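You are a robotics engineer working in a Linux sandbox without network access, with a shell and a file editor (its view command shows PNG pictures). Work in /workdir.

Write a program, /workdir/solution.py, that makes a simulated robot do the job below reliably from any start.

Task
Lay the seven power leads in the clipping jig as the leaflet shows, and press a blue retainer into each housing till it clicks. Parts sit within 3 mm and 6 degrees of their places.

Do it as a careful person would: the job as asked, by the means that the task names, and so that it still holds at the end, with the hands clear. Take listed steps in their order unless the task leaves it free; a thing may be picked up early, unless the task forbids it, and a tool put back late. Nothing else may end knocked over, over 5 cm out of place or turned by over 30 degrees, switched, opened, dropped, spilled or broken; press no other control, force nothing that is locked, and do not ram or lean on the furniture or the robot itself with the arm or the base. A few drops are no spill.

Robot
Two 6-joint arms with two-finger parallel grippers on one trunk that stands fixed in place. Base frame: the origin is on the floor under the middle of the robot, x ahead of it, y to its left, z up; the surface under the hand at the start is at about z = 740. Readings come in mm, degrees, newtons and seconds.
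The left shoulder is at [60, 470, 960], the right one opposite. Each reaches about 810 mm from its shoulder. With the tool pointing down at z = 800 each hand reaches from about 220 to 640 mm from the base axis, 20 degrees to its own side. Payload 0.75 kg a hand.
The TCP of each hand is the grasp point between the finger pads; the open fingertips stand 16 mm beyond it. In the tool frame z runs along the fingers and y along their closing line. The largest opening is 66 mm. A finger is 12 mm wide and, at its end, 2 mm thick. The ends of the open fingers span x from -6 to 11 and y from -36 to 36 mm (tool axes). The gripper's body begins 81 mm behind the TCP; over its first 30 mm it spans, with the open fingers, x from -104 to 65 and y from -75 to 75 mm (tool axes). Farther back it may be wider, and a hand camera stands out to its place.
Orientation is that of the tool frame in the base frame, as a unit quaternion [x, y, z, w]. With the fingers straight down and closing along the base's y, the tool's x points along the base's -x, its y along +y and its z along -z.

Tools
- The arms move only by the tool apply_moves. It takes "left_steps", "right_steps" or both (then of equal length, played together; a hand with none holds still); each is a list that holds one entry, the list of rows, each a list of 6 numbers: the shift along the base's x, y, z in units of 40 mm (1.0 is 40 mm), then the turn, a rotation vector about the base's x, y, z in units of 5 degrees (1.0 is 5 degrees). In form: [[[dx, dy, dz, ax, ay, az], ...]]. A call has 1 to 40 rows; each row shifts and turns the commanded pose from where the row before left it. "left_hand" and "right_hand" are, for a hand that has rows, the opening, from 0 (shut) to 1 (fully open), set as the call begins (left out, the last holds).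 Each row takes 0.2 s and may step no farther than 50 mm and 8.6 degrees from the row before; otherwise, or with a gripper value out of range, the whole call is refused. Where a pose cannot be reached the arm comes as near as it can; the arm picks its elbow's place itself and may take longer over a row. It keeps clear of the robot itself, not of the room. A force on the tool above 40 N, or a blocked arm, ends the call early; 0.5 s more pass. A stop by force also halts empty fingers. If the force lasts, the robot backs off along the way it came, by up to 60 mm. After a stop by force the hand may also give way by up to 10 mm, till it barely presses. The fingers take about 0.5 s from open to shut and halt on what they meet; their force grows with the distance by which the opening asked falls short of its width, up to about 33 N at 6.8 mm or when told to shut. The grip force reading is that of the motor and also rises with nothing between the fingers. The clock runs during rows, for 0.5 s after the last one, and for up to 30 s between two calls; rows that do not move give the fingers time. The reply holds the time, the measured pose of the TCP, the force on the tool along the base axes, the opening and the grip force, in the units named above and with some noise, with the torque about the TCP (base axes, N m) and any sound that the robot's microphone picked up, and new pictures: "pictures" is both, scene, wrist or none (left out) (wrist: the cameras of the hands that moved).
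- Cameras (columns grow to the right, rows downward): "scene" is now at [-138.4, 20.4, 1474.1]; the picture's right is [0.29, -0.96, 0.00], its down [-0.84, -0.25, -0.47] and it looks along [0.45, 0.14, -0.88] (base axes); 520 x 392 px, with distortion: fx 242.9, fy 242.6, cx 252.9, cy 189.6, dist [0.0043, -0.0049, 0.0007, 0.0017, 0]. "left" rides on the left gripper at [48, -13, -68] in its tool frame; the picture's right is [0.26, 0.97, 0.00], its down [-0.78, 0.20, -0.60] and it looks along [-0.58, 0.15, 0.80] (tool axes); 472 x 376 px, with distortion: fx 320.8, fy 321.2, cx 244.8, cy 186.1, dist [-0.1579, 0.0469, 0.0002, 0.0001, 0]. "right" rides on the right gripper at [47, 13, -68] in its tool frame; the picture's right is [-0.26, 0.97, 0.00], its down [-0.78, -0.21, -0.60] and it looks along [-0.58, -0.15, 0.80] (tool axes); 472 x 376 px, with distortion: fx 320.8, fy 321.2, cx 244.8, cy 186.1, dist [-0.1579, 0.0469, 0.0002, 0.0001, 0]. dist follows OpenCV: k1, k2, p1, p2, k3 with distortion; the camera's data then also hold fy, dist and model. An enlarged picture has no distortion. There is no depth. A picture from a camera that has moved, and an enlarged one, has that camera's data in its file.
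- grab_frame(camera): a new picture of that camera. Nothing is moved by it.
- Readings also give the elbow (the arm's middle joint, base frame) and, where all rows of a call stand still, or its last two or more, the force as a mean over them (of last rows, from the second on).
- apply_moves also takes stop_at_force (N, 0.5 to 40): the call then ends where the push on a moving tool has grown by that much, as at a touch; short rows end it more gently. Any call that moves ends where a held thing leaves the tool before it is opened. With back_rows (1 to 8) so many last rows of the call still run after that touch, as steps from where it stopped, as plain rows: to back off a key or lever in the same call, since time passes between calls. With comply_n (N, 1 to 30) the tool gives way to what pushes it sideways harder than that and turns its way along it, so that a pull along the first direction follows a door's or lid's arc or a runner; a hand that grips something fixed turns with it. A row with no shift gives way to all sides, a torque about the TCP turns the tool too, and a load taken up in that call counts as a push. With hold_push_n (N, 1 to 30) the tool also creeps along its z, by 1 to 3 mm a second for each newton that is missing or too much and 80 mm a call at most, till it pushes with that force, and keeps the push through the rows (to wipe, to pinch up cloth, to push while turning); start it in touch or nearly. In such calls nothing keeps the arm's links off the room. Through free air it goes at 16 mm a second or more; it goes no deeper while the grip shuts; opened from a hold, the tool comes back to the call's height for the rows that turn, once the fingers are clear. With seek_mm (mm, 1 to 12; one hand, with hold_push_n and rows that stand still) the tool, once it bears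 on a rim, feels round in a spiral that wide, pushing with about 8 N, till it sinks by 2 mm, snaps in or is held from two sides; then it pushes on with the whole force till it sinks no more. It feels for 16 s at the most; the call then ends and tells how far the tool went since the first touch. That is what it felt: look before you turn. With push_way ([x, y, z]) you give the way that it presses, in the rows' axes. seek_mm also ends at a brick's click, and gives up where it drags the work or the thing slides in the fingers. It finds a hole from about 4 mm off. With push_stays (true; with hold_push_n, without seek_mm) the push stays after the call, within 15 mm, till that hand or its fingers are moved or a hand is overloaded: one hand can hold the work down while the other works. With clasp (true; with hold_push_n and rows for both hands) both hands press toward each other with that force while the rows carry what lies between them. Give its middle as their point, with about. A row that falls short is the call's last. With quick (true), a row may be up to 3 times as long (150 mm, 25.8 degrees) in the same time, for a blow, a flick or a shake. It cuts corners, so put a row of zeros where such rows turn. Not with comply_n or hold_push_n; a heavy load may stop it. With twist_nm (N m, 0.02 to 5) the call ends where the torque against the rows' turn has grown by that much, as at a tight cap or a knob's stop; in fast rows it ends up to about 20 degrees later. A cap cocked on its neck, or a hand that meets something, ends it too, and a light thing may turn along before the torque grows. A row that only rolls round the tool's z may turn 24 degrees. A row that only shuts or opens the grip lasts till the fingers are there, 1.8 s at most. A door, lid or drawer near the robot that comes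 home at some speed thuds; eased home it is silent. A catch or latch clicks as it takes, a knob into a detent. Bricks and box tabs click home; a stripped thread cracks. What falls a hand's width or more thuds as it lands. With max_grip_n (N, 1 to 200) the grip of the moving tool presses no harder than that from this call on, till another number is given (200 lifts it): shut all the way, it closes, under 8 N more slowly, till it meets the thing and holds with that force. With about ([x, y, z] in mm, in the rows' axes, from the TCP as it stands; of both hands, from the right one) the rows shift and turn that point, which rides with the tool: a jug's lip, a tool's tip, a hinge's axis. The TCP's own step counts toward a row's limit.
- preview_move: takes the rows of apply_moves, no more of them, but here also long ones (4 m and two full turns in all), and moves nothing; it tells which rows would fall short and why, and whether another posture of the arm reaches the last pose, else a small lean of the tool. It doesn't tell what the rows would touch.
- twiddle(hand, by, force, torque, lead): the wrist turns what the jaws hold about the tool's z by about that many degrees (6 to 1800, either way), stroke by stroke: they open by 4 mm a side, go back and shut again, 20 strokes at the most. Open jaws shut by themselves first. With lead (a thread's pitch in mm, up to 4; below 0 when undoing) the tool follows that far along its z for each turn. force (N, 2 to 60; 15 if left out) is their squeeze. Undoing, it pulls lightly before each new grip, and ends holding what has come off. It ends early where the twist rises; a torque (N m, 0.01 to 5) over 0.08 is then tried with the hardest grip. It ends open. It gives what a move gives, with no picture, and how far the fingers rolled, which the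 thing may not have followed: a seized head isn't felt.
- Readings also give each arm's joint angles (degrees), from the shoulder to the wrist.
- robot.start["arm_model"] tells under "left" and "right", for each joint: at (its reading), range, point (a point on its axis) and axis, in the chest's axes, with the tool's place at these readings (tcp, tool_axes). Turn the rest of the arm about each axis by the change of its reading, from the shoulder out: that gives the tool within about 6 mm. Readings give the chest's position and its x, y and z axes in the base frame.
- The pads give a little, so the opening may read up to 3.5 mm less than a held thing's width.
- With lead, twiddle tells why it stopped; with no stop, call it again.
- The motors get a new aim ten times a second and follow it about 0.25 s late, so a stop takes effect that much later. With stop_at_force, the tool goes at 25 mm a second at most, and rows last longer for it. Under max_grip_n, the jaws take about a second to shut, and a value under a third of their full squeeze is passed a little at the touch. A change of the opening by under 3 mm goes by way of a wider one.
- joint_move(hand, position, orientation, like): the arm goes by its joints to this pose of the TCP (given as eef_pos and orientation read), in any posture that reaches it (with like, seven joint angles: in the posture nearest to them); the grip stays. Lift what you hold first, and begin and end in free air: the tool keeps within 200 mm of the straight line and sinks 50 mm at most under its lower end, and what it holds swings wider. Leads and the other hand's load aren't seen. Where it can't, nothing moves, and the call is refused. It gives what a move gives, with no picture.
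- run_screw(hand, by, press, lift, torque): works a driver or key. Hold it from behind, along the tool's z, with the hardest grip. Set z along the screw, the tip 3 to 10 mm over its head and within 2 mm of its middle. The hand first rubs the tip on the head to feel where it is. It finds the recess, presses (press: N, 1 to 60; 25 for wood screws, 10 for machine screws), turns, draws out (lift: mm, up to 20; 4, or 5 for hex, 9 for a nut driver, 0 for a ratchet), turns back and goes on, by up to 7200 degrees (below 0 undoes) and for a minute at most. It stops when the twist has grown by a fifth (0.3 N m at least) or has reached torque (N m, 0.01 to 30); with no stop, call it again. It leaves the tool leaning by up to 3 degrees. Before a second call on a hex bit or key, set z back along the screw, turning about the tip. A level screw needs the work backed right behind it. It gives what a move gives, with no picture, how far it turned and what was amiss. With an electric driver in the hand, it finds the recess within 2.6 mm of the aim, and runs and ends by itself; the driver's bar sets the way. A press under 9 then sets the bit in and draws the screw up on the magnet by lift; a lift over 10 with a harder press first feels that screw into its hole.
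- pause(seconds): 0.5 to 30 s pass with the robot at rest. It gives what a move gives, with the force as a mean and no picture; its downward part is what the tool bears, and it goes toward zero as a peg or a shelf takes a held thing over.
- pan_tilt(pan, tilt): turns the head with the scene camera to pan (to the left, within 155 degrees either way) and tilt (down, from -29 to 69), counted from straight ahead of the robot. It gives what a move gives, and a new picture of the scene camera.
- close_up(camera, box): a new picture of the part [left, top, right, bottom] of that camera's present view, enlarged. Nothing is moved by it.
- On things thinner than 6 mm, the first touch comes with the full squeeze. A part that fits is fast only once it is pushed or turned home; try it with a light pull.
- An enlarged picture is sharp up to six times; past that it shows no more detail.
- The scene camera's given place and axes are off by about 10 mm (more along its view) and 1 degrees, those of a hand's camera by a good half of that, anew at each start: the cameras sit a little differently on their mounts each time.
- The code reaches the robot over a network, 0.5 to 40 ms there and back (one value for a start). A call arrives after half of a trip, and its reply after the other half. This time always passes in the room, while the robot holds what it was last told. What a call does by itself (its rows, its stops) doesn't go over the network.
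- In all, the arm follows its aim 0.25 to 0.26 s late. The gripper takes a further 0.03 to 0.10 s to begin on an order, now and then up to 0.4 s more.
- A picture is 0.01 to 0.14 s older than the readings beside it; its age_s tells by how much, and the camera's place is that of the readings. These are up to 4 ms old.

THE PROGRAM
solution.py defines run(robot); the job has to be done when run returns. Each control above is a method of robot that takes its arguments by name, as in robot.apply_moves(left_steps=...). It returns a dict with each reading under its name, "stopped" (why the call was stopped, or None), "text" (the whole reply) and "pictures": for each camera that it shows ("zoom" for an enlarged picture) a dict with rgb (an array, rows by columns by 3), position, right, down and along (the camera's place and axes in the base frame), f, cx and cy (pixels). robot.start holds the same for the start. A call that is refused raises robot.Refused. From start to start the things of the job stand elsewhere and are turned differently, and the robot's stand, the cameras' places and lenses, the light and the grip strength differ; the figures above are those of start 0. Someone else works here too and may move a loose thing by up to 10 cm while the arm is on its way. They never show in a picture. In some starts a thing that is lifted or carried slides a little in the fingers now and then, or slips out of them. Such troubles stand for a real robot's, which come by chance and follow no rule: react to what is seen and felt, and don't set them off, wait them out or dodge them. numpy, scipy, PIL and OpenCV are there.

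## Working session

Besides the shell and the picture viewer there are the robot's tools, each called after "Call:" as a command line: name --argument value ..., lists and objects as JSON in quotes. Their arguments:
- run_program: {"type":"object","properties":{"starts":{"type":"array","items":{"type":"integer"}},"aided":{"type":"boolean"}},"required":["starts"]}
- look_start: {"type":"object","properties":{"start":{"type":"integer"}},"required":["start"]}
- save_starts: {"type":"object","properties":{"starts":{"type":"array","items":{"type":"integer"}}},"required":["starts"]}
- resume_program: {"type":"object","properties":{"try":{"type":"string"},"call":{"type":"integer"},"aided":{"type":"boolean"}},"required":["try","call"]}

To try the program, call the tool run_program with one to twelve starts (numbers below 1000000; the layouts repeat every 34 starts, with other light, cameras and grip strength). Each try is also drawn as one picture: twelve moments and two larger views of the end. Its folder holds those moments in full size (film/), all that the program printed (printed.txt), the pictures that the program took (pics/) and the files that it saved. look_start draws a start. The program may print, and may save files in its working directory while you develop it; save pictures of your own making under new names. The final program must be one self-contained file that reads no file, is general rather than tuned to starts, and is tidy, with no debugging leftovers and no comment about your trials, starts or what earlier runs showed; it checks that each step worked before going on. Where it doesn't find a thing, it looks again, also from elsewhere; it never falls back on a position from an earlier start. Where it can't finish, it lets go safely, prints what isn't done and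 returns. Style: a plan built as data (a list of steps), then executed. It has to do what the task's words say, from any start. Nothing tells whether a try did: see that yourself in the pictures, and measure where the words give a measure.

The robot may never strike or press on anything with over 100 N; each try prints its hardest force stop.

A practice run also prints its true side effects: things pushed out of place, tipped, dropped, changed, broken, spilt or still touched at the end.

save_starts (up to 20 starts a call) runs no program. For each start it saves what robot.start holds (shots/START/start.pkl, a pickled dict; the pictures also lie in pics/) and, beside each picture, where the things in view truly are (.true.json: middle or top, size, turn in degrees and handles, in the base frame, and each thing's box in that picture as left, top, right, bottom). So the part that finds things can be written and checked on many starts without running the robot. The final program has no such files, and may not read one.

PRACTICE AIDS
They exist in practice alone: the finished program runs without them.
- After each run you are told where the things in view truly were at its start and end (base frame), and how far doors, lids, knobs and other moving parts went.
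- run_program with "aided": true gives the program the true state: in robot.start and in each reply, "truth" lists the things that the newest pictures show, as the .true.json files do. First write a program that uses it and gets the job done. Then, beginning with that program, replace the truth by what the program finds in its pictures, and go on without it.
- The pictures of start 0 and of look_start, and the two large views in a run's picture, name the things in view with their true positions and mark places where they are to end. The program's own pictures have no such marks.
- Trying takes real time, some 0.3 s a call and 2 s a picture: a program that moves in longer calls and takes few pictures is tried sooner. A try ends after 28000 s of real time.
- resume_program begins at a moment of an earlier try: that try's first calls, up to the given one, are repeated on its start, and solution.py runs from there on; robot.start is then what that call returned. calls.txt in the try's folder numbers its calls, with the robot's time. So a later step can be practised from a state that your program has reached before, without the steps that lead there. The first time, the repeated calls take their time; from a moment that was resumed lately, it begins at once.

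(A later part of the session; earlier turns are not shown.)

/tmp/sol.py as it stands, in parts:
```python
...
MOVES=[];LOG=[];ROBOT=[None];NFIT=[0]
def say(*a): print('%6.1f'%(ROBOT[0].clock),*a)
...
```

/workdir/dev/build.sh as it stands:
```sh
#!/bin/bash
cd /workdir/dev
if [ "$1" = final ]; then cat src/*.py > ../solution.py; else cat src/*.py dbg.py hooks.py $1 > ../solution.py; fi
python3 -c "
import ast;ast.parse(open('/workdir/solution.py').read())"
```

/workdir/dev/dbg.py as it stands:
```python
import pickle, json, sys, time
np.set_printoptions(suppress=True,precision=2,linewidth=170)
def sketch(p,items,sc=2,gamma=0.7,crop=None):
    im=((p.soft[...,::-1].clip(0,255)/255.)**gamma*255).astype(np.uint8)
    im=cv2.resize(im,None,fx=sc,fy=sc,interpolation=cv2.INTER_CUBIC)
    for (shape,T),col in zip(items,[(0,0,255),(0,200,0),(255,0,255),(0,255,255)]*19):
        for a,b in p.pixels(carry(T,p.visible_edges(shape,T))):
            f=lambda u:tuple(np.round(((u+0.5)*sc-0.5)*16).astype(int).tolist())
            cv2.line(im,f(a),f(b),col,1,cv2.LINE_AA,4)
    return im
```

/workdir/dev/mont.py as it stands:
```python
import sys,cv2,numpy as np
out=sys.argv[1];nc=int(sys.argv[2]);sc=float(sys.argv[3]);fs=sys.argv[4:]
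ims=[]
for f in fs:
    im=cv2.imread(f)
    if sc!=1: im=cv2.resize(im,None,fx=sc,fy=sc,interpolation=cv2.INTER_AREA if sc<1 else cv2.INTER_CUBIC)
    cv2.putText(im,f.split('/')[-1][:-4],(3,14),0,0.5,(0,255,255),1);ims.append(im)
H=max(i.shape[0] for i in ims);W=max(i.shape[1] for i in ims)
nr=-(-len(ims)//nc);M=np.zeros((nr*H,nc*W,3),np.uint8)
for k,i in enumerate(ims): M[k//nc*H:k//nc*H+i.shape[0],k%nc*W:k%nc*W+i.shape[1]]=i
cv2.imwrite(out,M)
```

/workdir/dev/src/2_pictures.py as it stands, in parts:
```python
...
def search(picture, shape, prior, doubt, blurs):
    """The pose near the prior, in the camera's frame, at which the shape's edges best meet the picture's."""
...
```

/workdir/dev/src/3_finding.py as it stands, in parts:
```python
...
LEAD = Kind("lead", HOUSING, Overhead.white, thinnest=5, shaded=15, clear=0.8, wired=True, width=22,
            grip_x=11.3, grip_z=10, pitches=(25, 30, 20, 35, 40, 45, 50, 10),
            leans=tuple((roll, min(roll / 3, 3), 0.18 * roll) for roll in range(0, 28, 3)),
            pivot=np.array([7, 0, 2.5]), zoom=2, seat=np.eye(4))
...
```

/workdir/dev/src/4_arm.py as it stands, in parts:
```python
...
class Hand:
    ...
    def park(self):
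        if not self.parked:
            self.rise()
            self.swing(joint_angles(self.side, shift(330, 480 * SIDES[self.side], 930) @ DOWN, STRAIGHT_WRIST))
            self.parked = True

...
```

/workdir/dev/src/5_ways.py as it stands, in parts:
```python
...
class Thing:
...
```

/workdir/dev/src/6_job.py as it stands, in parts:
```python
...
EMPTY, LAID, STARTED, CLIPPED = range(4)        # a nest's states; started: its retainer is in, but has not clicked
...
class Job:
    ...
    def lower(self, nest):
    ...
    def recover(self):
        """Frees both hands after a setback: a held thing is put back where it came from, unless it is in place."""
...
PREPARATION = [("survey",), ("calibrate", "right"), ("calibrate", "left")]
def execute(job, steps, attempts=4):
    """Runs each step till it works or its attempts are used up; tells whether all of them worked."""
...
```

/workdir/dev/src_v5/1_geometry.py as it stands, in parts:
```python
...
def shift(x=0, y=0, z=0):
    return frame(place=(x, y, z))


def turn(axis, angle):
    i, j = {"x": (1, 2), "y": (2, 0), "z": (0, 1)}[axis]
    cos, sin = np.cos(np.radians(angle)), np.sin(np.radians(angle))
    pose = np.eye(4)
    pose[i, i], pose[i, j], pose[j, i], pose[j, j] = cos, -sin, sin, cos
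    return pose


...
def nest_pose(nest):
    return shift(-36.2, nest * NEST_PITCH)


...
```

```bash
cd /workdir; awk '/ 35.3 approach/,/ 76.2 examined/' runs/023_start8/printed.txt | tail -32 | cut -c1-190; echo; awk '/247.8 approach/,/280.5 examined/' runs/023_start44/printed.txt | tail -20 | cut -c1-190; echo;  awk '/137.0 approach/,/169.6 examined/' runs/023_start8/printed.txt | tail -20 | cut -c1-190
```

```text
  42.6   mv l tip [ 32.1 203.   16.7] err [-0.1 -0.1  0.2] b [ 0.6 -0.4  1.1] F [-7.  3.  2.] w 32.0
  42.6    fit#16 call 47 hou sup 0.82/113 d [-0.29 -0.32 -0.07 -0.08  0.26 -0.1 ] chi 0.3
  42.6    fit#17 call 47 hou sup 0.82/112 d [ 0.04  0.02 -0.02 -0.1   0.06  0.02] chi 0.2
  42.6    measured [ 34.58 202.03  -7.61  -0.09   0.08 -15.45]
  44.6   mv l tip [ 41.9 199.9   6.3] err [-0.3 -0.   0. ] b [ 0.6 -0.4  1.3] F [-8.  4.  4.] w 32.0
  48.1   mv l tip [ 41.7 199.1  40.3] err [-1.  -0.3 -1.6] b [ 0.3 -0.5  1.3] F [11. -4. -6.] w 20.9 held [ 34.4 201.2  26.3  -0.1   0.1 -15.9]
  48.1    fit#18 call 51 hou sup 0.81/85 d [ 0.35  0.02  0.09 -0.48 -0.5  -0.09] chi 0.4
  54.6   mv l tip [-76.8 117.7  41.5] err [0.7 0.9 0.2] b [-0.2 -0.7  0.4] F [-6.  7.  3.] w 20.9 held [-84.3 121.3  28.2  16.    0.2   2.6]
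  56.3   mv l tip [-38.2 117.4  35.9] err [ 0.4  0.6 -0.3] b [ 0.2 -0.2  0.5] F [-8.  8.  3.] w 20.9 held [-45.8 121.   22.7  16.1   0.4   2.6]
  56.3    fit#19 call 54 jig sup 0.90/287 d [-0.29 -0.98  0.37 -0.14  0.   -0.08] chi 0.4
  56.3    fit#20 call 55 hou sup 0.76/83 d [-0.56 -0.02  0.37 -0.4   0.42 -0.21] chi 0.4
  58.3   mv l tip [-32.3 116.8  28.9] err [-0.  -0.2  1. ] b [0.4 0.1 0.4] F [-7.  5.  3.] w 20.9 held [-40.2 120.2  16.   16.2   0.3   2.7]
  59.3   mv l tip [-29.2 117.3  24.6] err [-0.4  0.3 -0.3] b [ 0.3 -0.   0.9] F [-8.  7.  2.] w 20.9 held [-37.2 120.7  11.6  16.3   0.3   2.7]
  60.6   mv l tip [-28.4 116.7  16.4] err [ 0.2 -0.3  2. ] b [0.1 0.1 0.7] F [-14.  10.   7.] w 20.9 held [-36.4 120.2   3.5  16.7   0.5   2.7]
  64.8   mv l tip [-56.8 107.1  42.1] err [-0.5  0.1 -1.4] b [0.1 0.1 0.7] F [10. -9. -6.] w 31.9
  65.9    fit#21 call 63 jig sup 0.82/358 d [-0.1  -0.35  0.05 -0.03 -0.01 -0.02] chi 0.6
  65.9    fit#22 call 64 hou sup 0.28/134 d [ 0.7  -0.32  0.04  0.01  0.   -0.35] chi 1.7
  65.9    fit#23 call 64 hou sup 0.84/127 d [-0.25  0.56  2.58 13.77 -0.73  1.96] chi 4.0
  65.9 examined 3 0 EXPECTED 1
lay: the lead does not sit in nest 3
  65.9 recover call 64
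  65.9 lay 3 call 64
  65.9 survey call 64
  68.2   mv l tip [-56.  106.7  80.9] err [ 0.8 -1.2  0.9] b [-0.2  0.2 -0.1] F [ 2. -2. -4.] w 52.9
  70.1    sight lead 0.98(-79,188,-4) 0.96(-35,-291,0) 0.96(52,-239,6) 0.95(-36,281,-8) 0.95(-112,-263,4) 0.95(-28,-168,6) 0.93(-34,118,0)
  70.1    sight retainer 0.87(-198,136,-4) 0.87(-202,96,-6) 0.85(-209,16,-6) 0.85(-206,55,-4) 0.82(-213,-24,-4) 0.82(-220,-103,-13) 0.82(-217,-65,-4)
  70.1 inspect 3 call 73
  75.2   mv l tip [-71.6 130.7  44.4] err [-1.   0.7 -0.6] b [0. 0. 0.] F [-2.  0.  3.] w 52.9
  76.2    fit#24 call 77 jig sup 0.69/288 d [-0.07  0.25 -0.39  0.08  0.03  0.04] chi 0.4
  76.2    fit#25 call 78 hou sup 0.31/105 d [ 0.56 -0.91  0.03  0.06  0.02 -2.04] chi 3.3
  76.2    fit#26 call 78 hou sup 0.83/132 d [ 0.16  0.46  2.32 13.94 -1.03  2.42] chi 4.0
  76.2 examined 3 0 

 255.6    spotted [  -6.03 -188.72   -8.45   -0.04   -0.33   16.78] True
 258.7   mv r tip [  -9.  -190.7   15.1] err [-0.2 -1.2 -0.4] b [ 0.4 -0.1  0.9] F [-6. -4.  5.] w 31.9
 258.7    fit#99 call 240 hou sup 0.97/124 d [ 0.2   0.22  0.39 -0.39  0.12  0.03] chi 0.5
 258.7    fit#100 call 240 hou sup 0.96/124 d [-0.03  0.02  0.01 -0.3  -0.16  0.07] chi 0.7
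 258.7    measured [  -5.94 -188.44   -8.04   -0.27   -0.2    16.88]
 260.7   mv r tip [   1.8 -187.4    4.9] err [ 0.2 -1.3 -1. ] b [ 0.3 -0.8  0.7] F [-7. -5.  4.] w 31.9
 264.2   mv r tip [   3.2 -186.8   42. ] err [ 1.2 -0.2  0.8] b [ 0.3 -1.5  0.1] F [ 9.  5. -7.] w 20.8 held [  -4.6 -187.7   29.1   -0.1   -0.1   16.4]
 264.2    fit#101 call 244 hou sup 0.85/89 d [-0.64  0.13 -0.04  0.45 -0.03  0.15] chi 0.5
 269.3   mv r tip [-77.4  -3.9  38.5] err [-1.   1.  -0.9] b [ 0.9 -1.5  0.5] F [-7. -9.  4.] w 20.8 held [-86.    1.7  27.1  27.8   0.8   2.7]
 271.1   mv r tip [-37.8  -3.9  37.8] err [-0.2  1.   1. ] b [ 0.3 -1.   0. ] F [ -8. -10.   4.] w 20.8 held [-46.4   1.8  26.4  27.9   0.6   3. ]
 271.1    fit#102 call 247 jig sup 0.84/407 d [ 1.43 -1.57 -0.75 -0.21 -0.09 -0.19] chi 0.9
 271.1    fit#103 call 248 hou sup 0.87/89 d [-0.02  0.07 -0.    0.32  0.1   0.37] chi 0.4
 273.2   mv r tip [-31.4  -4.   30.2] err [0.2 0.8 1.4] b [ 0.2 -0.4  0.6] F [-8. -9.  4.] w 20.8 held [-40.    1.6  18.7  28.    0.7   3.1]
 274.1   mv r tip [-28.3  -5.1  25.2] err [-0.1 -0.3 -0.5] b [0.3 0.1 1.3] F [ -8. -10.   5.] w 20.8 held [-37.    0.5  13.8  28.    0.7   2.9]
 275.4   mv r tip [-28.1  -4.   17.2] err [-0.2  0.9  1.9] b [ 0.3 -0.1  1. ] F [-10. -11.   8.] w 20.8 held [-36.8   1.7   5.8  28.    0.8   2.9]
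 279.4   mv r tip [-55.4 -16.8  43.5] err [ 0.  -0.1 -2.1] b [ 0.3 -0.1  1. ] F [ 8. 11. -7.] w 28.9
 280.5    fit#104 call 256 jig sup 0.77/371 d [ 0.03 -0.11 -0.06 -0.04 -0.04 -0.02] chi 0.3
 280.5    fit#105 call 257 hou sup 0.49/132 d [-0.1  -0.61 -0.02  0.02  0.01 -1.12] chi 1.9
 280.5    fit#106 call 257 hou sup 0.95/117 d [-1.44  2.93  3.62 18.96 -1.59  1.19] chi 6.2
 280.5 examined 0 0 EXPECTED 1

 146.0    spotted [ -36.53 -292.22   -8.24   -0.2    -0.31   -1.34] True
 148.8   mv r tip [ -40.6 -292.5   14.9] err [-0.7 -0.4 -0.2] b [-0.2 -0.3  0. ] F [-7. -4.  4.] w 32.0
 148.8    fit#56 call 143 hou sup 0.93/121 d [ 0.09 -0.13  0.64 -0.   -0.29  0.43] chi 0.8
 148.8    fit#57 call 143 hou sup 0.93/121 d [-0.22  0.06  0.09 -0.08 -0.42 -0.03] chi 0.9
 148.8    measured [ -36.67 -292.3    -7.51   -0.08   -0.42   -0.94]
 150.8   mv r tip [ -28.6 -291.4    7.1] err [0.  1.  0.4] b [-0.5 -0.5 -0.1] F [-8. -4.  4.] w 32.0
 154.2   mv r tip [ -28.2 -291.9   41. ] err [-0.6 -0.1 -1.3] b [-0.6  0.   0.1] F [ 6.  3. -7.] w 21.0 held [ -36.3 -293.    26.4   -0.2   -0.3   -0.3]
 154.2    fit#58 call 147 hou sup 0.91/82 d [-0.69 -0.19  0.43 -0.26  0.23  0.21] chi 0.6
 158.2   mv r tip [ -74.2 -125.4   42.4] err [ 1.5 -1.7  1. ] b [-0.9 -0.  -0.6] F [-7. -6.  4.] w 21.0 held [ -83.4 -121.5   29.    19.7    0.6    4.8]
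 160.0   mv r tip [ -37.4 -122.9   38.2] err [-0.4  0.8  1.2] b [-0.  -0.9  0. ] F [-6. -5.  4.] w 21.0 held [ -46.6 -119.    24.9   19.8    0.9    5. ]
 160.0    fit#59 call 150 jig sup 0.90/279 d [-0.06 -2.36  0.02 -0.22 -0.06 -0.32] chi 0.9
 160.0    fit#60 call 151 hou sup 0.84/83 d [ 0.02 -0.17 -0.01  0.36 -0.07  0.04] chi 0.5
 162.0   mv r tip [ -30.5 -123.5   29.8] err [0.5 0.1 0.6] b [-0.2 -0.5  0.6] F [-6. -5.  5.] w 21.0 held [ -39.8 -119.6   16.4   20.1    1.     4.8]
 163.0   mv r tip [ -27.6 -122.8   25.7] err [ 0.   0.8 -0.4] b [ 0.  -0.5  0.9] F [-7. -6.  5.] w 21.0 held [ -36.8 -119.    12.3   20.     1.     4.7]
 164.3   mv r tip [ -27.9 -123.2   16.9] err [-0.5  0.4  1.3] b [ 0.  -0.1  0.6] F [-10.  -6.   8.] w 21.0 held [ -37.1 -119.3    3.6   20.     1.     4.5]
 168.5   mv r tip [ -57.6 -135.2   40.6] err [ 0.  -1.1 -0.6] b [ 0.  -0.1  0.6] F [ 8.  7. -6.] w 31.0
 169.6    fit#61 call 159 jig sup 0.84/303 d [-0.14 -0.17 -0.65 -0.09 -0.04 -0.04] chi 0.8
 169.6    fit#62 call 160 hou sup 0.48/128 d [ 0.4  -1.01  0.01  0.07  0.02 -1.9 ] chi 3.3
 169.6    fit#63 call 160 hou sup 0.98/112 d [ 0.19  0.56  2.2  12.84 -0.64  1.36] chi 3.6
 169.6 examined -3 0 EXPECTED 1
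```

```bash
cd /workdir; cat > dev/x_drop.py <<'E'
PAR=[None]
def leaning(kind,place):
    roll,yaw,h,dz=PAR[0];side=-1;pivot=np.array([7,0,h])
    return [(0, place @ shift(*pivot + (0, 0, 0.18*roll+dz)) @ turn("z", side * yaw) @ turn("x", side * roll) @ shift(*-pivot))]
LEAD.pitches=(50,45)
def _run(robot):
    job=Job(robot)
    execute(job,PREPARATION)
    job.hands[1].park();job.hands=job.hands[:1]
    combos=[(r,3,h,dz) for r in (15,18,21,24) for h in (0,2.5) for dz in (0,4.5)]
    rng=np.random.default_rng(int(robot.start['left_eef_pos'][0]*10))
    nest=1
    for i in list(rng.permutation(16))+list(rng.permutation(16)):
        PAR[0]=combos[i]
        try:
            job.lower(nest)
            say('RESULT',PAR[0],job.states[nest],MOVES[-1][0])
            if job.states[nest]: job.loose=[Thing(LEAD,nest_pose(nest))]
            job.states[nest]=EMPTY;job.misses=[]
        except (Setback,robot.Refused) as e:
            print('trouble:',e);job.recover()
    execute(job, [("make_way", None)])
E
dev/build.sh x_drop.py
```

```text
(no output)
```

Call:
run_program --starts '[10,34,36,38]'

```text
start 10: the program ran to its end; ended at 976 s after 873 calls; force stops 0; side effects: none; picture: runs/024_start10/film.png
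truly, at the start (base frame, mm): power lead middle [531.0, 235.0, 750.0], turned -81.0 degrees; power lead middle [630.0, 282.0, 750.0], turned -77.0 degrees; power lead middle [536.0, 349.0, 750.0], turned -100.0 degrees; power lead middle [606.0, -141.0, 750.0], turned -73.0 degrees; power lead middle [480.0, -210.0, 750.0], turned -65.0 degrees; power lead middle [634.0, -214.0, 750.0], turned -81.0 degrees; power lead middle [551.0, -276.0, 750.0], turned -89.0 degrees; power lead retainer middle [367.0, 208.0, 754.0], turned -85.0 degrees; power lead retainer middle [368.0, 169.0, 754.0], turned -89.0 degrees; power lead retainer middle [370.0, 128.0, 754.0], turned -85.0 degrees; power lead retainer middle [371.0, 89.0, 754.0], turned -88.0 degrees; power lead retainer middle [372.0, 49.0, 754.0], turned -85.0 degrees; power lead retainer middle [374.0, 9.0, 754.0], turned -86.0 degrees; power lead retainer middle [375.0, -30.0, 754.0], turned -94.0 degrees; retainer rest middle [370.0, 89.0, 745.0], turned -88.0 degrees; pink lead small plug middle [451.0, 414.0, 746.0], turned -90.0 degrees
truly, at the end (base frame, mm): power lead middle [576.0, 85.0, 758.0], turned -90.0 degrees; power lead middle [630.0, 282.0, 750.0], turned -77.0 degrees; power lead middle [536.0, 349.0, 750.0], turned -100.0 degrees; power lead middle [606.0, -141.0, 750.0], turned -73.0 degrees; power lead middle [480.0, -210.0, 750.0], turned -65.0 degrees; power lead middle [634.0, -214.0, 750.0], turned -81.0 degrees; power lead middle [551.0, -276.0, 750.0], turned -89.0 degrees; power lead retainer middle [367.0, 208.0, 754.0], turned -85.0 degrees; power lead retainer middle [368.0, 169.0, 754.0], turned -89.0 degrees; power lead retainer middle [370.0, 128.0, 754.0], turned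 -85.0 degrees; power lead retainer middle [371.0, 89.0, 754.0], turned -88.0 degrees; power lead retainer middle [372.0, 49.0, 754.0], turned -85.0 degrees; power lead retainer middle [374.0, 9.0, 754.0], turned -86.0 degrees; power lead retainer middle [375.0, -30.0, 754.0], turned -94.0 degrees; orange test lead middle [398.0, 511.0, 743.0]; pink test lead middle [398.0, 432.0, 743.0]
ll 871 hou sup 0.98/119 d [ 0.13  0.51 -0.28  0.36 -0.24  0.26] chi 0.6
 970.9    fit#453 call 871 ret sup 0.64/22 d [ 6.56 -0.14  0.19  0.18  0.83  0.21] chi 1.8
 970.9 examined 1 1 
 970.9 RESULT (24, 3, 2.5, 4.5) 1 453
 973.2   mv l tip [-57.4  56.5  80.5] err [ 1.  -0.   0.5] b [-0.2  1.   0.6] F [ 6. -6. -7.] w 52.9
 975.5 left errors [-7.88  8.48  0.34  0.01 -0.    0.15  0.26 -0.06  0.21 -1.04 -1.15 -0.36  0.04  0.08  0.05  0.07  2.27 -0.    0.42 -0.27  0.21 -0.03]
=============================================================================================================================================================================================================================================================================================================================================================================================================================================================================================================================================================================================================================================================================================================================================================================================================================================================================================================================================================================================================================================================================================================================================================================================================================================================================================================================================================================================================================================================================================================================================================================================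===============================================================================================================================================================================================================================================================================================================================================================================================================================================================
 975.5 END [0, 0, 0, 0, 0, 0, 0] calls 873

start 34: the program ran to its end; ended at 978 s after 875 calls; force stops 0; side effects: none; picture: runs/024_start34/film.png
truly, at the start (base frame, mm): power lead middle [526.0, 306.0, 750.0], turned -87.0 degrees; power lead middle [468.0, 411.0, 750.0], turned -92.0 degrees; power lead middle [603.0, 449.0, 750.0], turned -121.0 degrees; power lead middle [545.0, -40.0, 750.0], turned -95.0 degrees; power lead middle [532.0, -87.0, 750.0], turned -99.0 degrees; power lead middle [661.0, -153.0, 750.0], turned -108.0 degrees; power lead middle [536.0, -165.0, 750.0], turned -83.0 degrees; power lead retainer middle [406.0, 210.0, 754.0], turned -98.0 degrees; power lead retainer middle [398.0, 172.0, 754.0], turned -102.0 degrees; power lead retainer middle [390.0, 132.0, 754.0], turned -99.0 degrees; power lead retainer middle [383.0, 93.0, 754.0], turned -101.0 degrees; power lead retainer middle [375.0, 54.0, 754.0], turned -99.0 degrees; power lead retainer middle [367.0, 15.0, 754.0], turned -100.0 degrees; power lead retainer middle [359.0, -23.0, 754.0], turned -107.0 degrees; retainer rest middle [382.0, 94.0, 745.0], turned -101.0 degrees; pink lead small plug middle [451.0, 514.0, 746.0], turned -90.0 degrees
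truly, at the end (base frame, mm): power lead middle [576.0, 185.0, 762.0], turned -91.0 degrees; power lead middle [468.0, 411.0, 750.0], turned -92.0 degrees; power lead middle [603.0, 449.0, 750.0], turned -121.0 degrees; power lead middle [545.0, -40.0, 750.0], turned -95.0 degrees; power lead middle [532.0, -87.0, 750.0], turned -99.0 degrees; power lead middle [661.0, -153.0, 750.0], turned -108.0 degrees; power lead middle [536.0, -165.0, 750.0], turned -83.0 degrees; power lead retainer middle [406.0, 210.0, 754.0], turned -98.0 degrees; power lead retainer middle [398.0, 172.0, 754.0], turned -102.0 degrees; power lead retainer middle [390.0, 132.0, 754.0], turned -99.0 degrees; power lead retainer middle [383.0, 93.0, 754.0], turned -101.0 degrees; power lead retainer middle [375.0, 54.0, 754.0], turned -99.0 degrees; power lead retainer middle [367.0, 15.0, 754.0], turned -100.0 degrees; power lead retainer middle [359.0, -23.0, 754.0], turned -107.0 degrees; pink test lead middle [398.0, 532.0, 743.0]; pink lead small plug middle [451.0, 514.0, 746.0], turned -90.0 degrees
1.27 -1.19 -0.06 -2.59  0.67  1.63] chi 1.0
 969.6    fit#444 call 873 hou sup 0.50/135 d [ 1.94  1.55 -1.5   0.02 -0.11  1.01] chi 1.3
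trouble: the lead is not where it was seen
 969.6 recover call 873
 974.9   mv l tip [-59.9  41.5  78.2] err [-1.4  1.2 -1.8] b [0.4 0.5 0.2] F [ 4. -2. -6.] w 52.8
 977.6 left errors [-13.02   9.41  -0.71  -0.    -0.01  -0.39  -0.47   0.03  -0.19   2.96   2.13   2.76  -0.05   0.02   0.12  -0.07   4.89   0.37  -0.99   0.26   0.07   0.23]
============================================================================================================================================================================================================================================================================================================================================================================================================================================================================================================================================================================================================================================================================================================================================================================================================================================================================================================================================================================================================================================================================================================================================================================================================================================================================================================================================================================================================================================================================================================================================================================================================================================================================================================================================================================================================================================================================================================================================================================================================================================================
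 977.6 END [0, 0, 0, 0, 0, 0, 0] calls 875

start 36: the program ran to its end; ended at 992 s after 876 calls; force stops 0; side effects: none; picture: runs/024_start36/film.png
truly, at the start (base frame, mm): power lead middle [578.0, 318.0, 750.0], turned -119.0 degrees; power lead middle [514.0, 395.0, 750.0], turned -92.0 degrees; power lead middle [588.0, 467.0, 750.0], turned -119.0 degrees; power lead middle [443.0, -28.0, 750.0], turned -92.0 degrees; power lead middle [431.0, -100.0, 750.0], turned -61.0 degrees; power lead middle [626.0, -155.0, 750.0], turned -98.0 degrees; power lead middle [612.0, -91.0, 750.0], turned -97.0 degrees; power lead retainer middle [324.0, 328.0, 754.0], turned -77.0 degrees; power lead retainer middle [330.0, 289.0, 754.0], turned -82.0 degrees; power lead retainer middle [336.0, 249.0, 754.0], turned -78.0 degrees; power lead retainer middle [342.0, 210.0, 754.0], turned -81.0 degrees; power lead retainer middle [349.0, 170.0, 754.0], turned -78.0 degrees; power lead retainer middle [355.0, 130.0, 754.0], turned -79.0 degrees; power lead retainer middle [361.0, 92.0, 754.0], turned -87.0 degrees; retainer rest middle [342.0, 210.0, 745.0], turned -81.0 degrees; pink lead small plug middle [401.0, 514.0, 746.0], turned -90.0 degrees
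truly, at the end (base frame, mm): power lead middle [526.0, 185.0, 758.0], turned -90.0 degrees; power lead middle [514.0, 395.0, 750.0], turned -92.0 degrees; power lead middle [588.0, 467.0, 750.0], turned -119.0 degrees; power lead middle [443.0, -28.0, 750.0], turned -92.0 degrees; power lead middle [431.0, -100.0, 750.0], turned -61.0 degrees; power lead middle [626.0, -155.0, 750.0], turned -98.0 degrees; power lead middle [612.0, -91.0, 750.0], turned -97.0 degrees; power lead retainer middle [324.0, 328.0, 754.0], turned -77.0 degrees; power lead retainer middle [330.0, 289.0, 754.0], turned -82.0 degrees; power lead retainer middle [336.0, 249.0, 754.0], turned -78.0 degrees; power lead retainer middle [342.0, 210.0, 754.0], turned -81.0 degrees; power lead retainer middle [349.0, 170.0, 754.0], turned -78.0 degrees; power lead retainer middle [355.0, 130.0, 754.0], turned -79.0 degrees; power lead retainer middle [361.0, 92.0, 754.0], turned -87.0 degrees; pink test lead middle [348.0, 532.0, 743.0]; pink lead small plug middle [401.0, 514.0, 746.0], turned -90.0 degrees
12 call 874 hou sup 0.98/120 d [ 0.67  0.45 -0.38  0.22 -1.8   0.19] chi 0.8
 987.4    fit#413 call 874 ret sup 0.50/22 d [ 7.07  0.6   0.18 -0.55  0.6  -1.37] chi 2.5
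 987.4 examined 1 1 
 987.4 RESULT (21, 3, 2.5, 0) 1 413
 989.8   mv l tip [-57.9  52.   81.1] err [ 0.5 -1.9  1.1] b [0.4 0.  0.5] F [ 5. -4. -6.] w 53.0
 992.1 left errors [ 3.94  1.17  0.58  0.05 -0.03 -0.02  0.16 -0.05  0.48  2.29 -1.96  1.87  0.02  0.06  0.12  0.02  2.34  0.09  0.9  -0.31 -0.24  0.14]
============================================================================================================================================================================================================================================================================================================================================================================================================================================================================================================================================================================================================================================================================================================================================================================================================================================================================================================================================================================================================================================================================================================================================================================================================================================================================================================================================================================================================================================================================================================================================================================================================================================================================================================================================================================================================================================================================================================================================================================================================================================================
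 992.1 END [0, 0, 0, 0, 0, 0, 0] calls 876

start 38: the program ran to its end; ended at 1220 s after 969 calls; force stops 0; side effects: none; picture: runs/024_start38/film.png
truly, at the start (base frame, mm): power lead middle [602.0, 354.0, 750.0], turned -71.0 degrees; power lead middle [492.0, 364.0, 750.0], turned -73.0 degrees; power lead middle [628.0, 455.0, 750.0], turned -101.0 degrees; power lead middle [521.0, -32.0, 750.0], turned -89.0 degrees; power lead middle [411.0, -93.0, 750.0], turned -108.0 degrees; power lead middle [647.0, -72.0, 750.0], turned -95.0 degrees; power lead middle [413.0, -163.0, 750.0], turned -69.0 degrees; power lead retainer middle [346.0, 221.0, 754.0], turned -96.0 degrees; power lead retainer middle [339.0, 182.0, 754.0], turned -101.0 degrees; power lead retainer middle [332.0, 142.0, 754.0], turned -97.0 degrees; power lead retainer middle [326.0, 103.0, 754.0], turned -100.0 degrees; power lead retainer middle [319.0, 63.0, 754.0], turned -97.0 degrees; power lead retainer middle [312.0, 24.0, 754.0], turned -98.0 degrees; power lead retainer middle [305.0, -14.0, 754.0], turned -106.0 degrees; retainer rest middle [325.0, 103.0, 745.0], turned -100.0 degrees; pink lead small plug middle [401.0, 514.0, 746.0], turned -90.0 degrees
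truly, at the end (base frame, mm): power lead middle [526.0, 185.0, 758.0], turned -90.0 degrees; power lead middle [465.0, 395.0, 751.0], turned -65.0 degrees; power lead middle [628.0, 455.0, 750.0], turned -101.0 degrees; power lead middle [521.0, -32.0, 750.0], turned -89.0 degrees; power lead middle [411.0, -93.0, 750.0], turned -108.0 degrees; power lead middle [647.0, -72.0, 750.0], turned -95.0 degrees; power lead middle [413.0, -163.0, 750.0], turned -69.0 degrees; power lead retainer middle [346.0, 221.0, 754.0], turned -96.0 degrees; power lead retainer middle [339.0, 182.0, 754.0], turned -101.0 degrees; power lead retainer middle [332.0, 142.0, 754.0], turned -97.0 degrees; power lead retainer middle [326.0, 103.0, 754.0], turned -100.0 degrees; power lead retainer middle [319.0, 63.0, 754.0], turned -97.0 degrees; power lead retainer middle [312.0, 24.0, 754.0], turned -98.0 degrees; power lead retainer middle [305.0, -14.0, 754.0], turned -106.0 degrees; pink test lead middle [348.0, 532.0, 743.0]; pink lead small plug middle [401.0, 514.0, 746.0], turned -90.0 degrees
[-2.8 -1.4  0.4] b [4.  1.6 4. ] F [-7.  1. 12.] w 20.9 held [-96.4 249.6  -7.6   1.   -4.8  25.1]
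1215.4   mv l tip [-122.9  234.9   26.9] err [-3.5 -0.8 -3. ] b [4.  1.6 4. ] F [ 3. -2. -6.] w 35.8
1217.1   mv l tip [-124.9  236.6   79.2] err [-2.   1.7 -0.8] b [2.3 1.1 2.3] F [ 2. -2. -6.] w 35.8
1220.0 left errors [-16.52  11.38   0.54   0.    -0.01   0.41   0.67  -0.09   0.07  -1.5   -1.     0.08   0.01  -0.02   0.06  -0.02   3.77   0.36  -0.59   0.23  -0.44   0.  ]
============================================================================================================================================================================================================================================================================================================================================================================================================================================================================================================================================================================================================================================================================================================================================================================================================================================================================================================================================================================================================================================================================================================================================================================================================================================================================================================================================================================================================================================================================================================================================================================================================================================================================================================================================================================================================================================================================================================================================================================================================================================================
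1220.0 END [0, 0, 0, 0, 0, 0, 0] calls 969
```

```bash
cd /workdir; python3 - <<'E'
import re,glob,collections
R=collections.defaultdict(list)
for f in sorted(glob.glob('runs/024_*/printed.txt')):
    L=open(f).read().split('\n')
    for i,l in enumerate(L):
        if 'RESULT' in l:
            k=re.search(r'\((.*)\) (\d)',l)
            h=[x for x in L[i-6:i] if ' hou ' in x][-1]
            d=[float(v) for v in re.search(r'\[(.*)\]',h).group(1).split()]
            R[eval(k.group(1))].append('ok' if k.group(2)=='1' else '(y%.1f r%.0f w%.0f)'%(d[1],d[3],d[5]))
    print(f,collections.Counter(l for l in L if l.startswith('trouble')))
for k in sorted(R): print(k,R[k].count('ok'),'/',len(R[k]),*[x for x in R[k] if x!='ok'])
E
```

```text
runs/024_start10/printed.txt Counter({'trouble: the lead is not where it was seen': 1})
runs/024_start34/printed.txt Counter({'trouble: the lead is not where it was seen': 2})
runs/024_start36/printed.txt Counter({'trouble: the lead is not where it was seen': 1})
runs/024_start38/printed.txt Counter({"trouble: something is in the left hand's way": 14, 'trouble: the left hand does not get to its place': 11, 'trouble: the lead is not where it was seen': 3})
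(15, 3, 0, 0) 1 / 7 (y-0.4 r-13 w-2) (y-0.4 r-13 w-2) (y-0.4 r-13 w-1) (y-0.4 r-13 w-2) (y-0.4 r-13 w-2) (y-0.4 r-12 w-1)
(15, 3, 0, 4.5) 6 / 6
(15, 3, 2.5, 0) 1 / 6 (y-0.4 r-13 w-1) (y-0.3 r-13 w-1) (y-0.5 r-13 w-1) (y-0.4 r-14 w-2) (y-0.4 r-12 w-4)
(15, 3, 2.5, 4.5) 7 / 7
(18, 3, 0, 0) 2 / 4 (y-0.3 r-12 w-1) (y-0.5 r-12 w-1)
(18, 3, 0, 4.5) 6 / 6
(18, 3, 2.5, 0) 3 / 6 (y-0.5 r-13 w-1) (y-0.4 r-13 w-1) (y-0.5 r-13 w-1)
(18, 3, 2.5, 4.5) 5 / 5
(21, 3, 0, 0) 3 / 6 (y-0.4 r-13 w-1) (y-0.4 r-13 w-1) (y-0.4 r-12 w-1)
(21, 3, 0, 4.5) 4 / 5 (y0.3 r3 w-2)
(21, 3, 2.5, 0) 3 / 6 (y-2.1 r-21 w-3) (y0.1 r-6 w-1) (y-2.8 r-21 w-3)
(21, 3, 2.5, 4.5) 6 / 7 (y-0.6 r-13 w-1)
(24, 3, 0, 0) 6 / 7 (y-0.4 r-12 w-1)
(24, 3, 0, 4.5) 6 / 6
(24, 3, 2.5, 0) 5 / 6 (y0.0 r-3 w-3)
(24, 3, 2.5, 4.5) 6 / 6
```

```bash
cd /workdir; grep -nE 'trouble|RESULT|approach' runs/024_start38/printed.txt | cut -c1-150 | head -30; n=$(grep -n 'trouble' runs/024_start38/printed.txt | head -1 | cut -d: -f1); sed -n "$((n-30)),$((n+40))p" runs/024_start38/printed.txt | cut -c1-190
```

```text
21:  36.1 approach left lead [ 38. 206.  -8.   0.   0.  19.] cost 0.0 grasp [  0. -50.   0.] skew 0 end [-36.  39.   8. -21.   1.  -3.]  stretch 434 3
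51:  67.2 RESULT (21, 3, 2.5, 4.5) 1 27
52:  67.2 approach left lead [-36.  40.   0.   0.   0.   0.] cost 0.0 grasp [  0. -50.   0.] skew 0 end [-36.  40.   4. -24.   1.  -3.]  stretch 426 3
84:  98.2 RESULT (24, 3, 0, 0) 1 41
85:  98.2 approach left lead [-36.  40.   0.   0.   0.   0.] cost 0.0 grasp [  0. -50.   0.] skew 0 end [-36.  40.   7. -15.   0.  -3.]  stretch 426 3
117: 128.2 RESULT (15, 3, 2.5, 4.5) 1 55
118: 128.2 approach left lead [-36.  40.   0.   0.   0.   0.] cost 0.0 grasp [  0. -50.   0.] skew 0 end [-36.  40.   3. -15.   0.  -3.]  stretch 426 
149: 157.4 RESULT (15, 3, 0, 0) 0 68
154: 162.1 approach left lead [-35.  42.   0.   0.   0.  -2.] cost 0.0 grasp [  0. -50.   0.] skew 0 end [-36.  39.   9. -24.   1.  -3.]  stretch 422 
160:trouble: the lead is not where it was seen
166: 172.7 approach left lead [-35.  42.   0.   0.   0.  -2.] cost 0.0 grasp [  0. -50.   0.] skew 0 end [-36.  40.   8. -21.   1.  -3.]  stretch 422 
183:trouble: the lead is not where it was seen
189: 186.4 approach left lead [-35.  42.   0.   0.   0.  -2.] cost 0.0 grasp [  0. -50.   0.] skew 0 end [-36.  40.   9. -24.   1.  -3.]  stretch 422 
195:trouble: the lead is not where it was seen
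201: 196.8 approach left lead [-71. 217.  -8.   0.   0.  17.] cost 0.0 grasp [  0. -50.   0.] skew 0 end [-36.  40.   7. -15.   0.  -3.]  stretch 328 
249:trouble: the left hand does not get to its place
258: 244.0 approach left lead [-71. 222.  -8.   0.   0.  17.] cost 0.0 grasp [  0. -50.   0.] skew 0 end [-36.  40.   8. -18.   0.  -3.]  stretch 326 
283:trouble: the left hand does not get to its place
292: 284.1 approach left lead [-74. 225.  -8.   0.   0.  17.] cost 0.0 grasp [  0. -50.   0.] skew 0 end [-36.  40.   4. -21.   1.  -3.]  stretch 322 
315:trouble: something is in the left hand's way
324: 322.7 approach left lead [-76. 225.  -8.   0.   0.  19.] cost 0.0 grasp [  0. -50.   0.] skew 0 end [-36.  39.   4. -21.   1.  -3.]  stretch 324 
368:trouble: something is in the left hand's way
377: 367.0 approach left lead [-76. 224.  -8.   0.   0.  19.] cost 0.0 grasp [  0. -50.   0.] skew 0 end [-36.  40.   3. -18.   0.  -3.]  stretch 325 
421:trouble: something is in the left hand's way
430: 410.9 approach left lead [-76. 225.  -8.   0.   0.  19.] cost 0.0 grasp [  0. -50.   0.] skew 0 end [-36.  39.   5. -24.   1.  -3.]  stretch 324 
475:trouble: something is in the left hand's way
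484: 455.6 approach left lead [-77. 225.  -8.   0.   0.  19.] cost 0.0 grasp [  0. -50.   0.] skew 0 end [-36.  40.   8. -18.   0.  -3.]  stretch 324 
509:trouble: the left hand does not get to its place
518: 495.2 approach left lead [-79. 227.  -8.   0.   0.  19.] cost 0.0 grasp [  0. -50.   0.] skew 0 end [-36.  40.   3. -15.   0.  -3.]  stretch 321 
542:trouble: something is in the left hand's way
 136.9    fit#61 call 121 hou sup 0.75/127 d [-0.27  0.    0.2  -0.08 -0.11  0.06] chi 0.2
 136.9    fit#62 call 121 hou sup 0.74/126 d [-0.09 -0.02  0.03 -0.03 -0.35  0.04] chi 0.7
 136.9    measured [-36.29  39.97   0.36  -0.03  -0.35   0.03]
 138.6   mv l tip [-28.   41.6  14.9] err [0.2 1.6 0.3] b [-0.6  0.2  0.4] F [-4.  3.  4.] w 31.8
 139.3   mv l tip [-27.6  40.3  14.6] err [0.6 0.4 0.5] b [-0.5  1.   0.6] F [-4.  6.  3.] w 31.8
 142.6   mv l tip [-27.5  38.4  41.7] err [ 0.2 -0.9 -0.2] b [-0.1  1.2  0.9] F [ 5. -6. -7.] w 20.9 held [-36.2  38.1  27.4   0.4  -0.5  -0. ]
 142.6    fit#63 call 126 hou sup 0.86/87 d [ 0.61 -0.03  0.16 -0.56  0.14 -0.07] chi 0.5
 145.6   mv l tip [-77.4  43.7  40.8] err [-0.7  0.3 -0.8] b [0.  0.7 0.8] F [ 4. -5. -6.] w 20.9 held [-85.7  40.6  27.3 -15.    0.4  -2.7]
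 147.3   mv l tip [-37.5  43.3  36.1] err [ 0.3 -0.1 -0.2] b [-0.3  0.9  0.4] F [-5.  4.  3.] w 20.9 held [-45.8  40.3  22.5 -14.8   0.2  -2.9]
 147.3    fit#64 call 129 jig sup 0.92/494 d [ 0.01  0.14  0.16  0.01 -0.06  0.05] chi 0.4
 147.3    fit#65 call 130 hou sup 0.83/89 d [ 0.25  0.03 -0.12 -1.58 -0.36 -0.35] chi 1.1
 149.4   mv l tip [-32.   42.9  28.2] err [-0.  -0.4 -0.2] b [-0.1  0.8  0.3] F [-6.  4.  3.] w 20.9 held [-40.2  39.9  14.5 -15.3   0.3  -3.1]
 150.3   mv l tip [-28.8  42.6  25.3] err [-0.1 -0.6 -0.1] b [-0.2  0.6  0.2] F [-5.  3.  4.] w 20.9 held [-36.9  39.7  11.6 -15.3   0.3  -3.1]
 151.7   mv l tip [-27.8  42.6  16.6] err [ 0.5 -0.6  1.7] b [-0.3  0.3  0.1] F [-8.  5.  8.] w 20.9 held [-36.   39.6   2.9 -15.4   0.3  -2.9]
 155.8   mv l tip [-58.1  48.8  42.9] err [ 0.  -0.8  0.8] b [-0.3  0.3  0.1] F [ 6. -4. -6.] w 32.8
 157.4    fit#66 call 138 jig sup 0.90/604 d [-0.03 -0.19  0.1  -0.04  0.02 -0.01] chi 0.6
 157.4    fit#67 call 139 hou sup 0.40/112 d [-0.04  1.32 -0.   -0.07 -0.01  2.02] chi 3.9
 157.4    fit#68 call 139 hou sup 0.87/126 d [  0.01  -0.37   2.42 -12.36  -0.88  -1.25] chi 3.6
 157.4 examined 1 0 EXPECTED 1
 157.4 RESULT (15, 3, 0, 0) 0 68
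 157.4 survey call 139
 159.7   mv l tip [-57.8  48.   80.5] err [ 0.2 -0.5  0.5] b [-0.3 -0.2  0.6] F [ 4. -4. -6.] w 52.8
 162.1    sight lead 0.98(83,-217,-4) 0.98(64,310,-11) 0.98(-42,-178,2) 0.97(-71,217,17) 0.96(-150,-237,-17) 0.94(-148,-311,21) 0.89(-35,42,-2)
 162.1    sight retainer 0.90(-224,-2,-8) 0.90(-211,76,-6) 0.90(-217,38,-9) 0.90(-238,-81,-8) 0.89(-231,-42,-9) 0.88(-244,-121,-9) 0.87(-250,-158,-19)
 162.1 approach left lead [-35.  42.   0.   0.   0.  -2.] cost 0.0 grasp [  0. -50.   0.] skew 0 end [-36.  39.   9. -24.   1.  -3.]  stretch 422 386 call 148
 167.8   mv l tip [-60.6  43.6  42.8] err [0.4 0.6 0.1] b [0. 0. 0.] F [-4.  4.  4.] w 52.8
 167.8    sight lead
 167.8    fit#69 call 151 hou sup 0.76/133 d [ -1.27  -3.01   2.41 -12.64  -1.31   0.25] chi 2.1
 167.8    fit#70 call 152 hou sup 0.70/132 d [ 0.08  0.12  0.07 -0.03  0.13  0.28] chi 0.2
 167.8    fit#71 call 152 hou sup 0.45/118 d [-0.9   0.28  0.49 -0.12 -0.07  3.62] chi 1.9
trouble: the lead is not where it was seen
 167.8 recover call 152
 167.8 survey call 152
 170.1   mv l tip [-61.9  43.6  79.9] err [-1.4  0.1 -0.1] b [0.2 0.3 0.1] F [ 3. -5. -6.] w 52.8
 172.7    sight lead 0.98(83,-217,-4) 0.98(-42,-178,2) 0.98(64,310,-11) 0.97(-71,217,17) 0.96(-150,-237,-17) 0.95(-148,-311,21) 0.89(-35,42,-2)
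 172.7    sight retainer 0.90(-224,-2,-8) 0.90(-211,76,-6) 0.90(-217,38,-9) 0.90(-238,-81,-8) 0.89(-231,-42,-9) 0.88(-244,-121,-9) 0.87(-250,-158,-19)
 172.7 approach left lead [-35.  42.   0.   0.   0.  -2.] cost 0.0 grasp [  0. -50.   0.] skew 0 end [-36.  40.   8. -21.   1.  -3.]  stretch 422 389 call 161
 178.3   mv l tip [-60.4  43.3  43.6] err [0.6 0.4 1. ] b [0. 0. 0.] F [-3.  4.  4.] w 52.8
 178.3    sight lead
 178.3    fit#72 call 164 hou sup 0.74/133 d [ -0.91  -2.74   1.92 -12.73  -1.5    0.25] chi 2.0
 178.3    fit#73 call 164 hou sup 0.65/71 d [ 7.52  0.61  2.78  4.73 -4.5   6.08] chi 1.8
 178.3    fit#74 call 164 hou sup 0.58/124 d [ -1.03 -11.96  -6.92   2.67   5.78   1.7 ] chi 2.6
 178.3    fit#75 call 164 hou sup 0.59/116 d [ -5.3   15.27 -10.3    0.13   0.5    0.95] chi 3.7
 178.3    fit#76 call 164 hou sup 0.65/86 d [ 6.91  3.72 -1.7  -2.25 16.39 -9.35] chi 3.4
 178.3    fit#77 call 164 hou sup 0.62/127 d [ 6.84 10.51 -6.53 -9.77 14.78 -1.2 ] chi 3.3
 178.3    fit#78 call 164 hou sup 0.49/131 d [  1.92  -7.93  -2.2   11.11 -18.67  -7.1 ] chi 3.3
 178.3    fit#79 call 164 hou sup 0.55/122 d [ 0.23 15.22 -9.54 -6.71  5.33  2.44] chi 3.7
 178.3    fit#80 call 164 hou sup 0.61/120 d [-11.09 -10.68 -10.75  19.98   2.39   2.55] chi 5.0
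 178.3    fit#81 call 164 hou sup 0.44/131 d [-10.66   4.62  -5.95   7.06   2.74  -0.96] chi 2.9
 178.3    fit#82 call 164 hou sup 0.42/127 d [  2.77   0.52   2.24 -12.57  -2.57  -1.89] chi 1.9
 178.3    fit#83 call 164 hou sup 0.44/123 d [ 0.52  0.65  0.96 10.88 -0.85 -9.77] chi 2.2
 178.3    fit#84 call 165 hou sup 0.68/133 d [-0.78  0.44  0.13  0.02  0.4   0.38] chi 0.5
 178.3    fit#85 call 165 hou sup 0.42/126 d [-1.76  0.35  0.75 -0.23  0.    1.2 ] chi 1.1
trouble: the lead is not where it was seen
 178.3 recover call 165
 178.3 survey call 165
 183.9   mv l tip [-61.3  43.1  80.7] err [-0.9 -0.2  0.7] b [0.3 0.2 0.5] F [ 5. -5. -6.] w 52.8
 186.4    sight lead 0.98(83,-217,-4) 0.98(-42,-178,2) 0.98(64,310,-11) 0.97(-71,217,17) 0.96(-150,-237,-17) 0.95(-148,-311,21) 0.89(-35,42,-2)
 186.4    sight retainer 0.90(-224,-2,-8) 0.90(-211,76,-6) 0.90(-217,38,-9) 0.90(-238,-81,-8) 0.89(-231,-42,-9) 0.88(-244,-121,-9) 0.87(-250,-158,-19)
 186.4 approach left lead [-35.  42.   0.   0.   0.  -2.] cost 0.0 grasp [  0. -50.   0.] skew 0 end [-36.  40.   9. -24.   1.  -3.]  stretch 422 385 call 174
 192.0   mv l tip [-61.2  42.7  42.9] err [-0.2 -0.2  0.2] b [0. 0. 0.] F [-3.  4.  3.] w 52.8
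 192.0    sight lead
 192.0    fit#86 call 177 hou sup 0.85/133 d [ -1.23  -2.84   2.11 -12.62  -1.46   0.29] chi 2.0
 192.0    fit#87 call 178 hou sup 0.66/133 d [-0.1   0.1   0.11 -0.06  0.34  0.28] chi 0.2
 192.0    fit#88 call 178 hou sup 0.42/118 d [ 0.62  0.55 -0.05 -0.1  -0.    3.96] chi 2.0
trouble: the lead is not where it was seen
 192.0 recover call 178
 192.0 survey call 178
 194.3   mv l tip [-62.3  42.2  79.8] err [-1.1 -0.5 -0.2] b [-0.1 -0.1  0.1] F [ 4. -5. -5.] w 52.8
 196.8    sight lead 0.98(83,-217,-4) 0.98(-42,-178,2) 0.98(64,310,-11) 0.97(-71,217,17) 0.96(-150,-237,-17) 0.95(-148,-311,21) 0.89(-35,42,-2)
 196.8    sight retainer 0.90(-224,-2,-8) 0.90(-211,76,-6) 0.90(-217,38,-9) 0.90(-238,-81,-8) 0.89(-231,-42,-9) 0.88(-244,-121,-9) 0.87(-250,-158,-19)
```

```bash
cd /workdir/runs/024_start38; python3 /workdir/dev/mont.py /tmp/m.png 2 0.8 fit070.jpg fit087.jpg fit061.jpg fit068.jpg; grep -h -B3 'trouble' ../024_start10/printed.txt ../024_start34/printed.txt ../024_start36/printed.txt | cut -c1-120
```

```text
 401.2    fit#197 call 363 hou sup 0.61/79 d [ -6.52   3.27  -3.12  17.25  -4.41 -11.21] chi 3.2
 401.2    fit#198 call 364 hou sup 0.69/55 d [ 0.71 -0.42  0.65  0.21  0.71 -3.  ] chi 1.3
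 401.2    fit#199 call 364 hou sup 0.65/105 d [-0.37  0.12 -0.06 -0.02 -0.15 -0.88] chi 0.5
trouble: the lead is not where it was seen
--
 955.4    fit#428 call 859 hou sup 0.46/123 d [ -3.04   1.58  -1.05  10.02  -3.6  -12.2 ] chi 2.5
 955.4    fit#429 call 860 hou sup 0.65/122 d [-0.92 -0.82  0.17 -1.75  0.97  1.52] chi 0.8
 955.4    fit#430 call 860 hou sup 0.56/135 d [ 1.73  0.83 -1.33 -0.04 -0.13  0.84] chi 1.1
trouble: the lead is not where it was seen
--
 969.6    fit#442 call 872 hou sup 0.48/123 d [ -5.01   1.52  -1.24   9.08  -1.7  -11.19] chi 2.4
 969.6    fit#443 call 873 hou sup 0.62/104 d [-1.27 -1.19 -0.06 -2.59  0.67  1.63] chi 1.0
 969.6    fit#444 call 873 hou sup 0.50/135 d [ 1.94  1.55 -1.5   0.02 -0.11  1.01] chi 1.3
trouble: the lead is not where it was seen
--
 862.8    fit#359 call 767 hou sup 0.75/81 d [ 9.82  4.55 -4.89  7.54 21.39 -4.65] chi 4.3
 862.8    fit#360 call 768 hou sup 0.62/84 d [-1.65  1.17 -0.41  0.2   0.77  0.03] chi 1.1
 862.8    fit#361 call 768 hou sup 0.53/134 d [-0.88 -0.15  0.64  0.17  0.03  1.23] chi 0.9
trouble: the lead is not where it was seen
```

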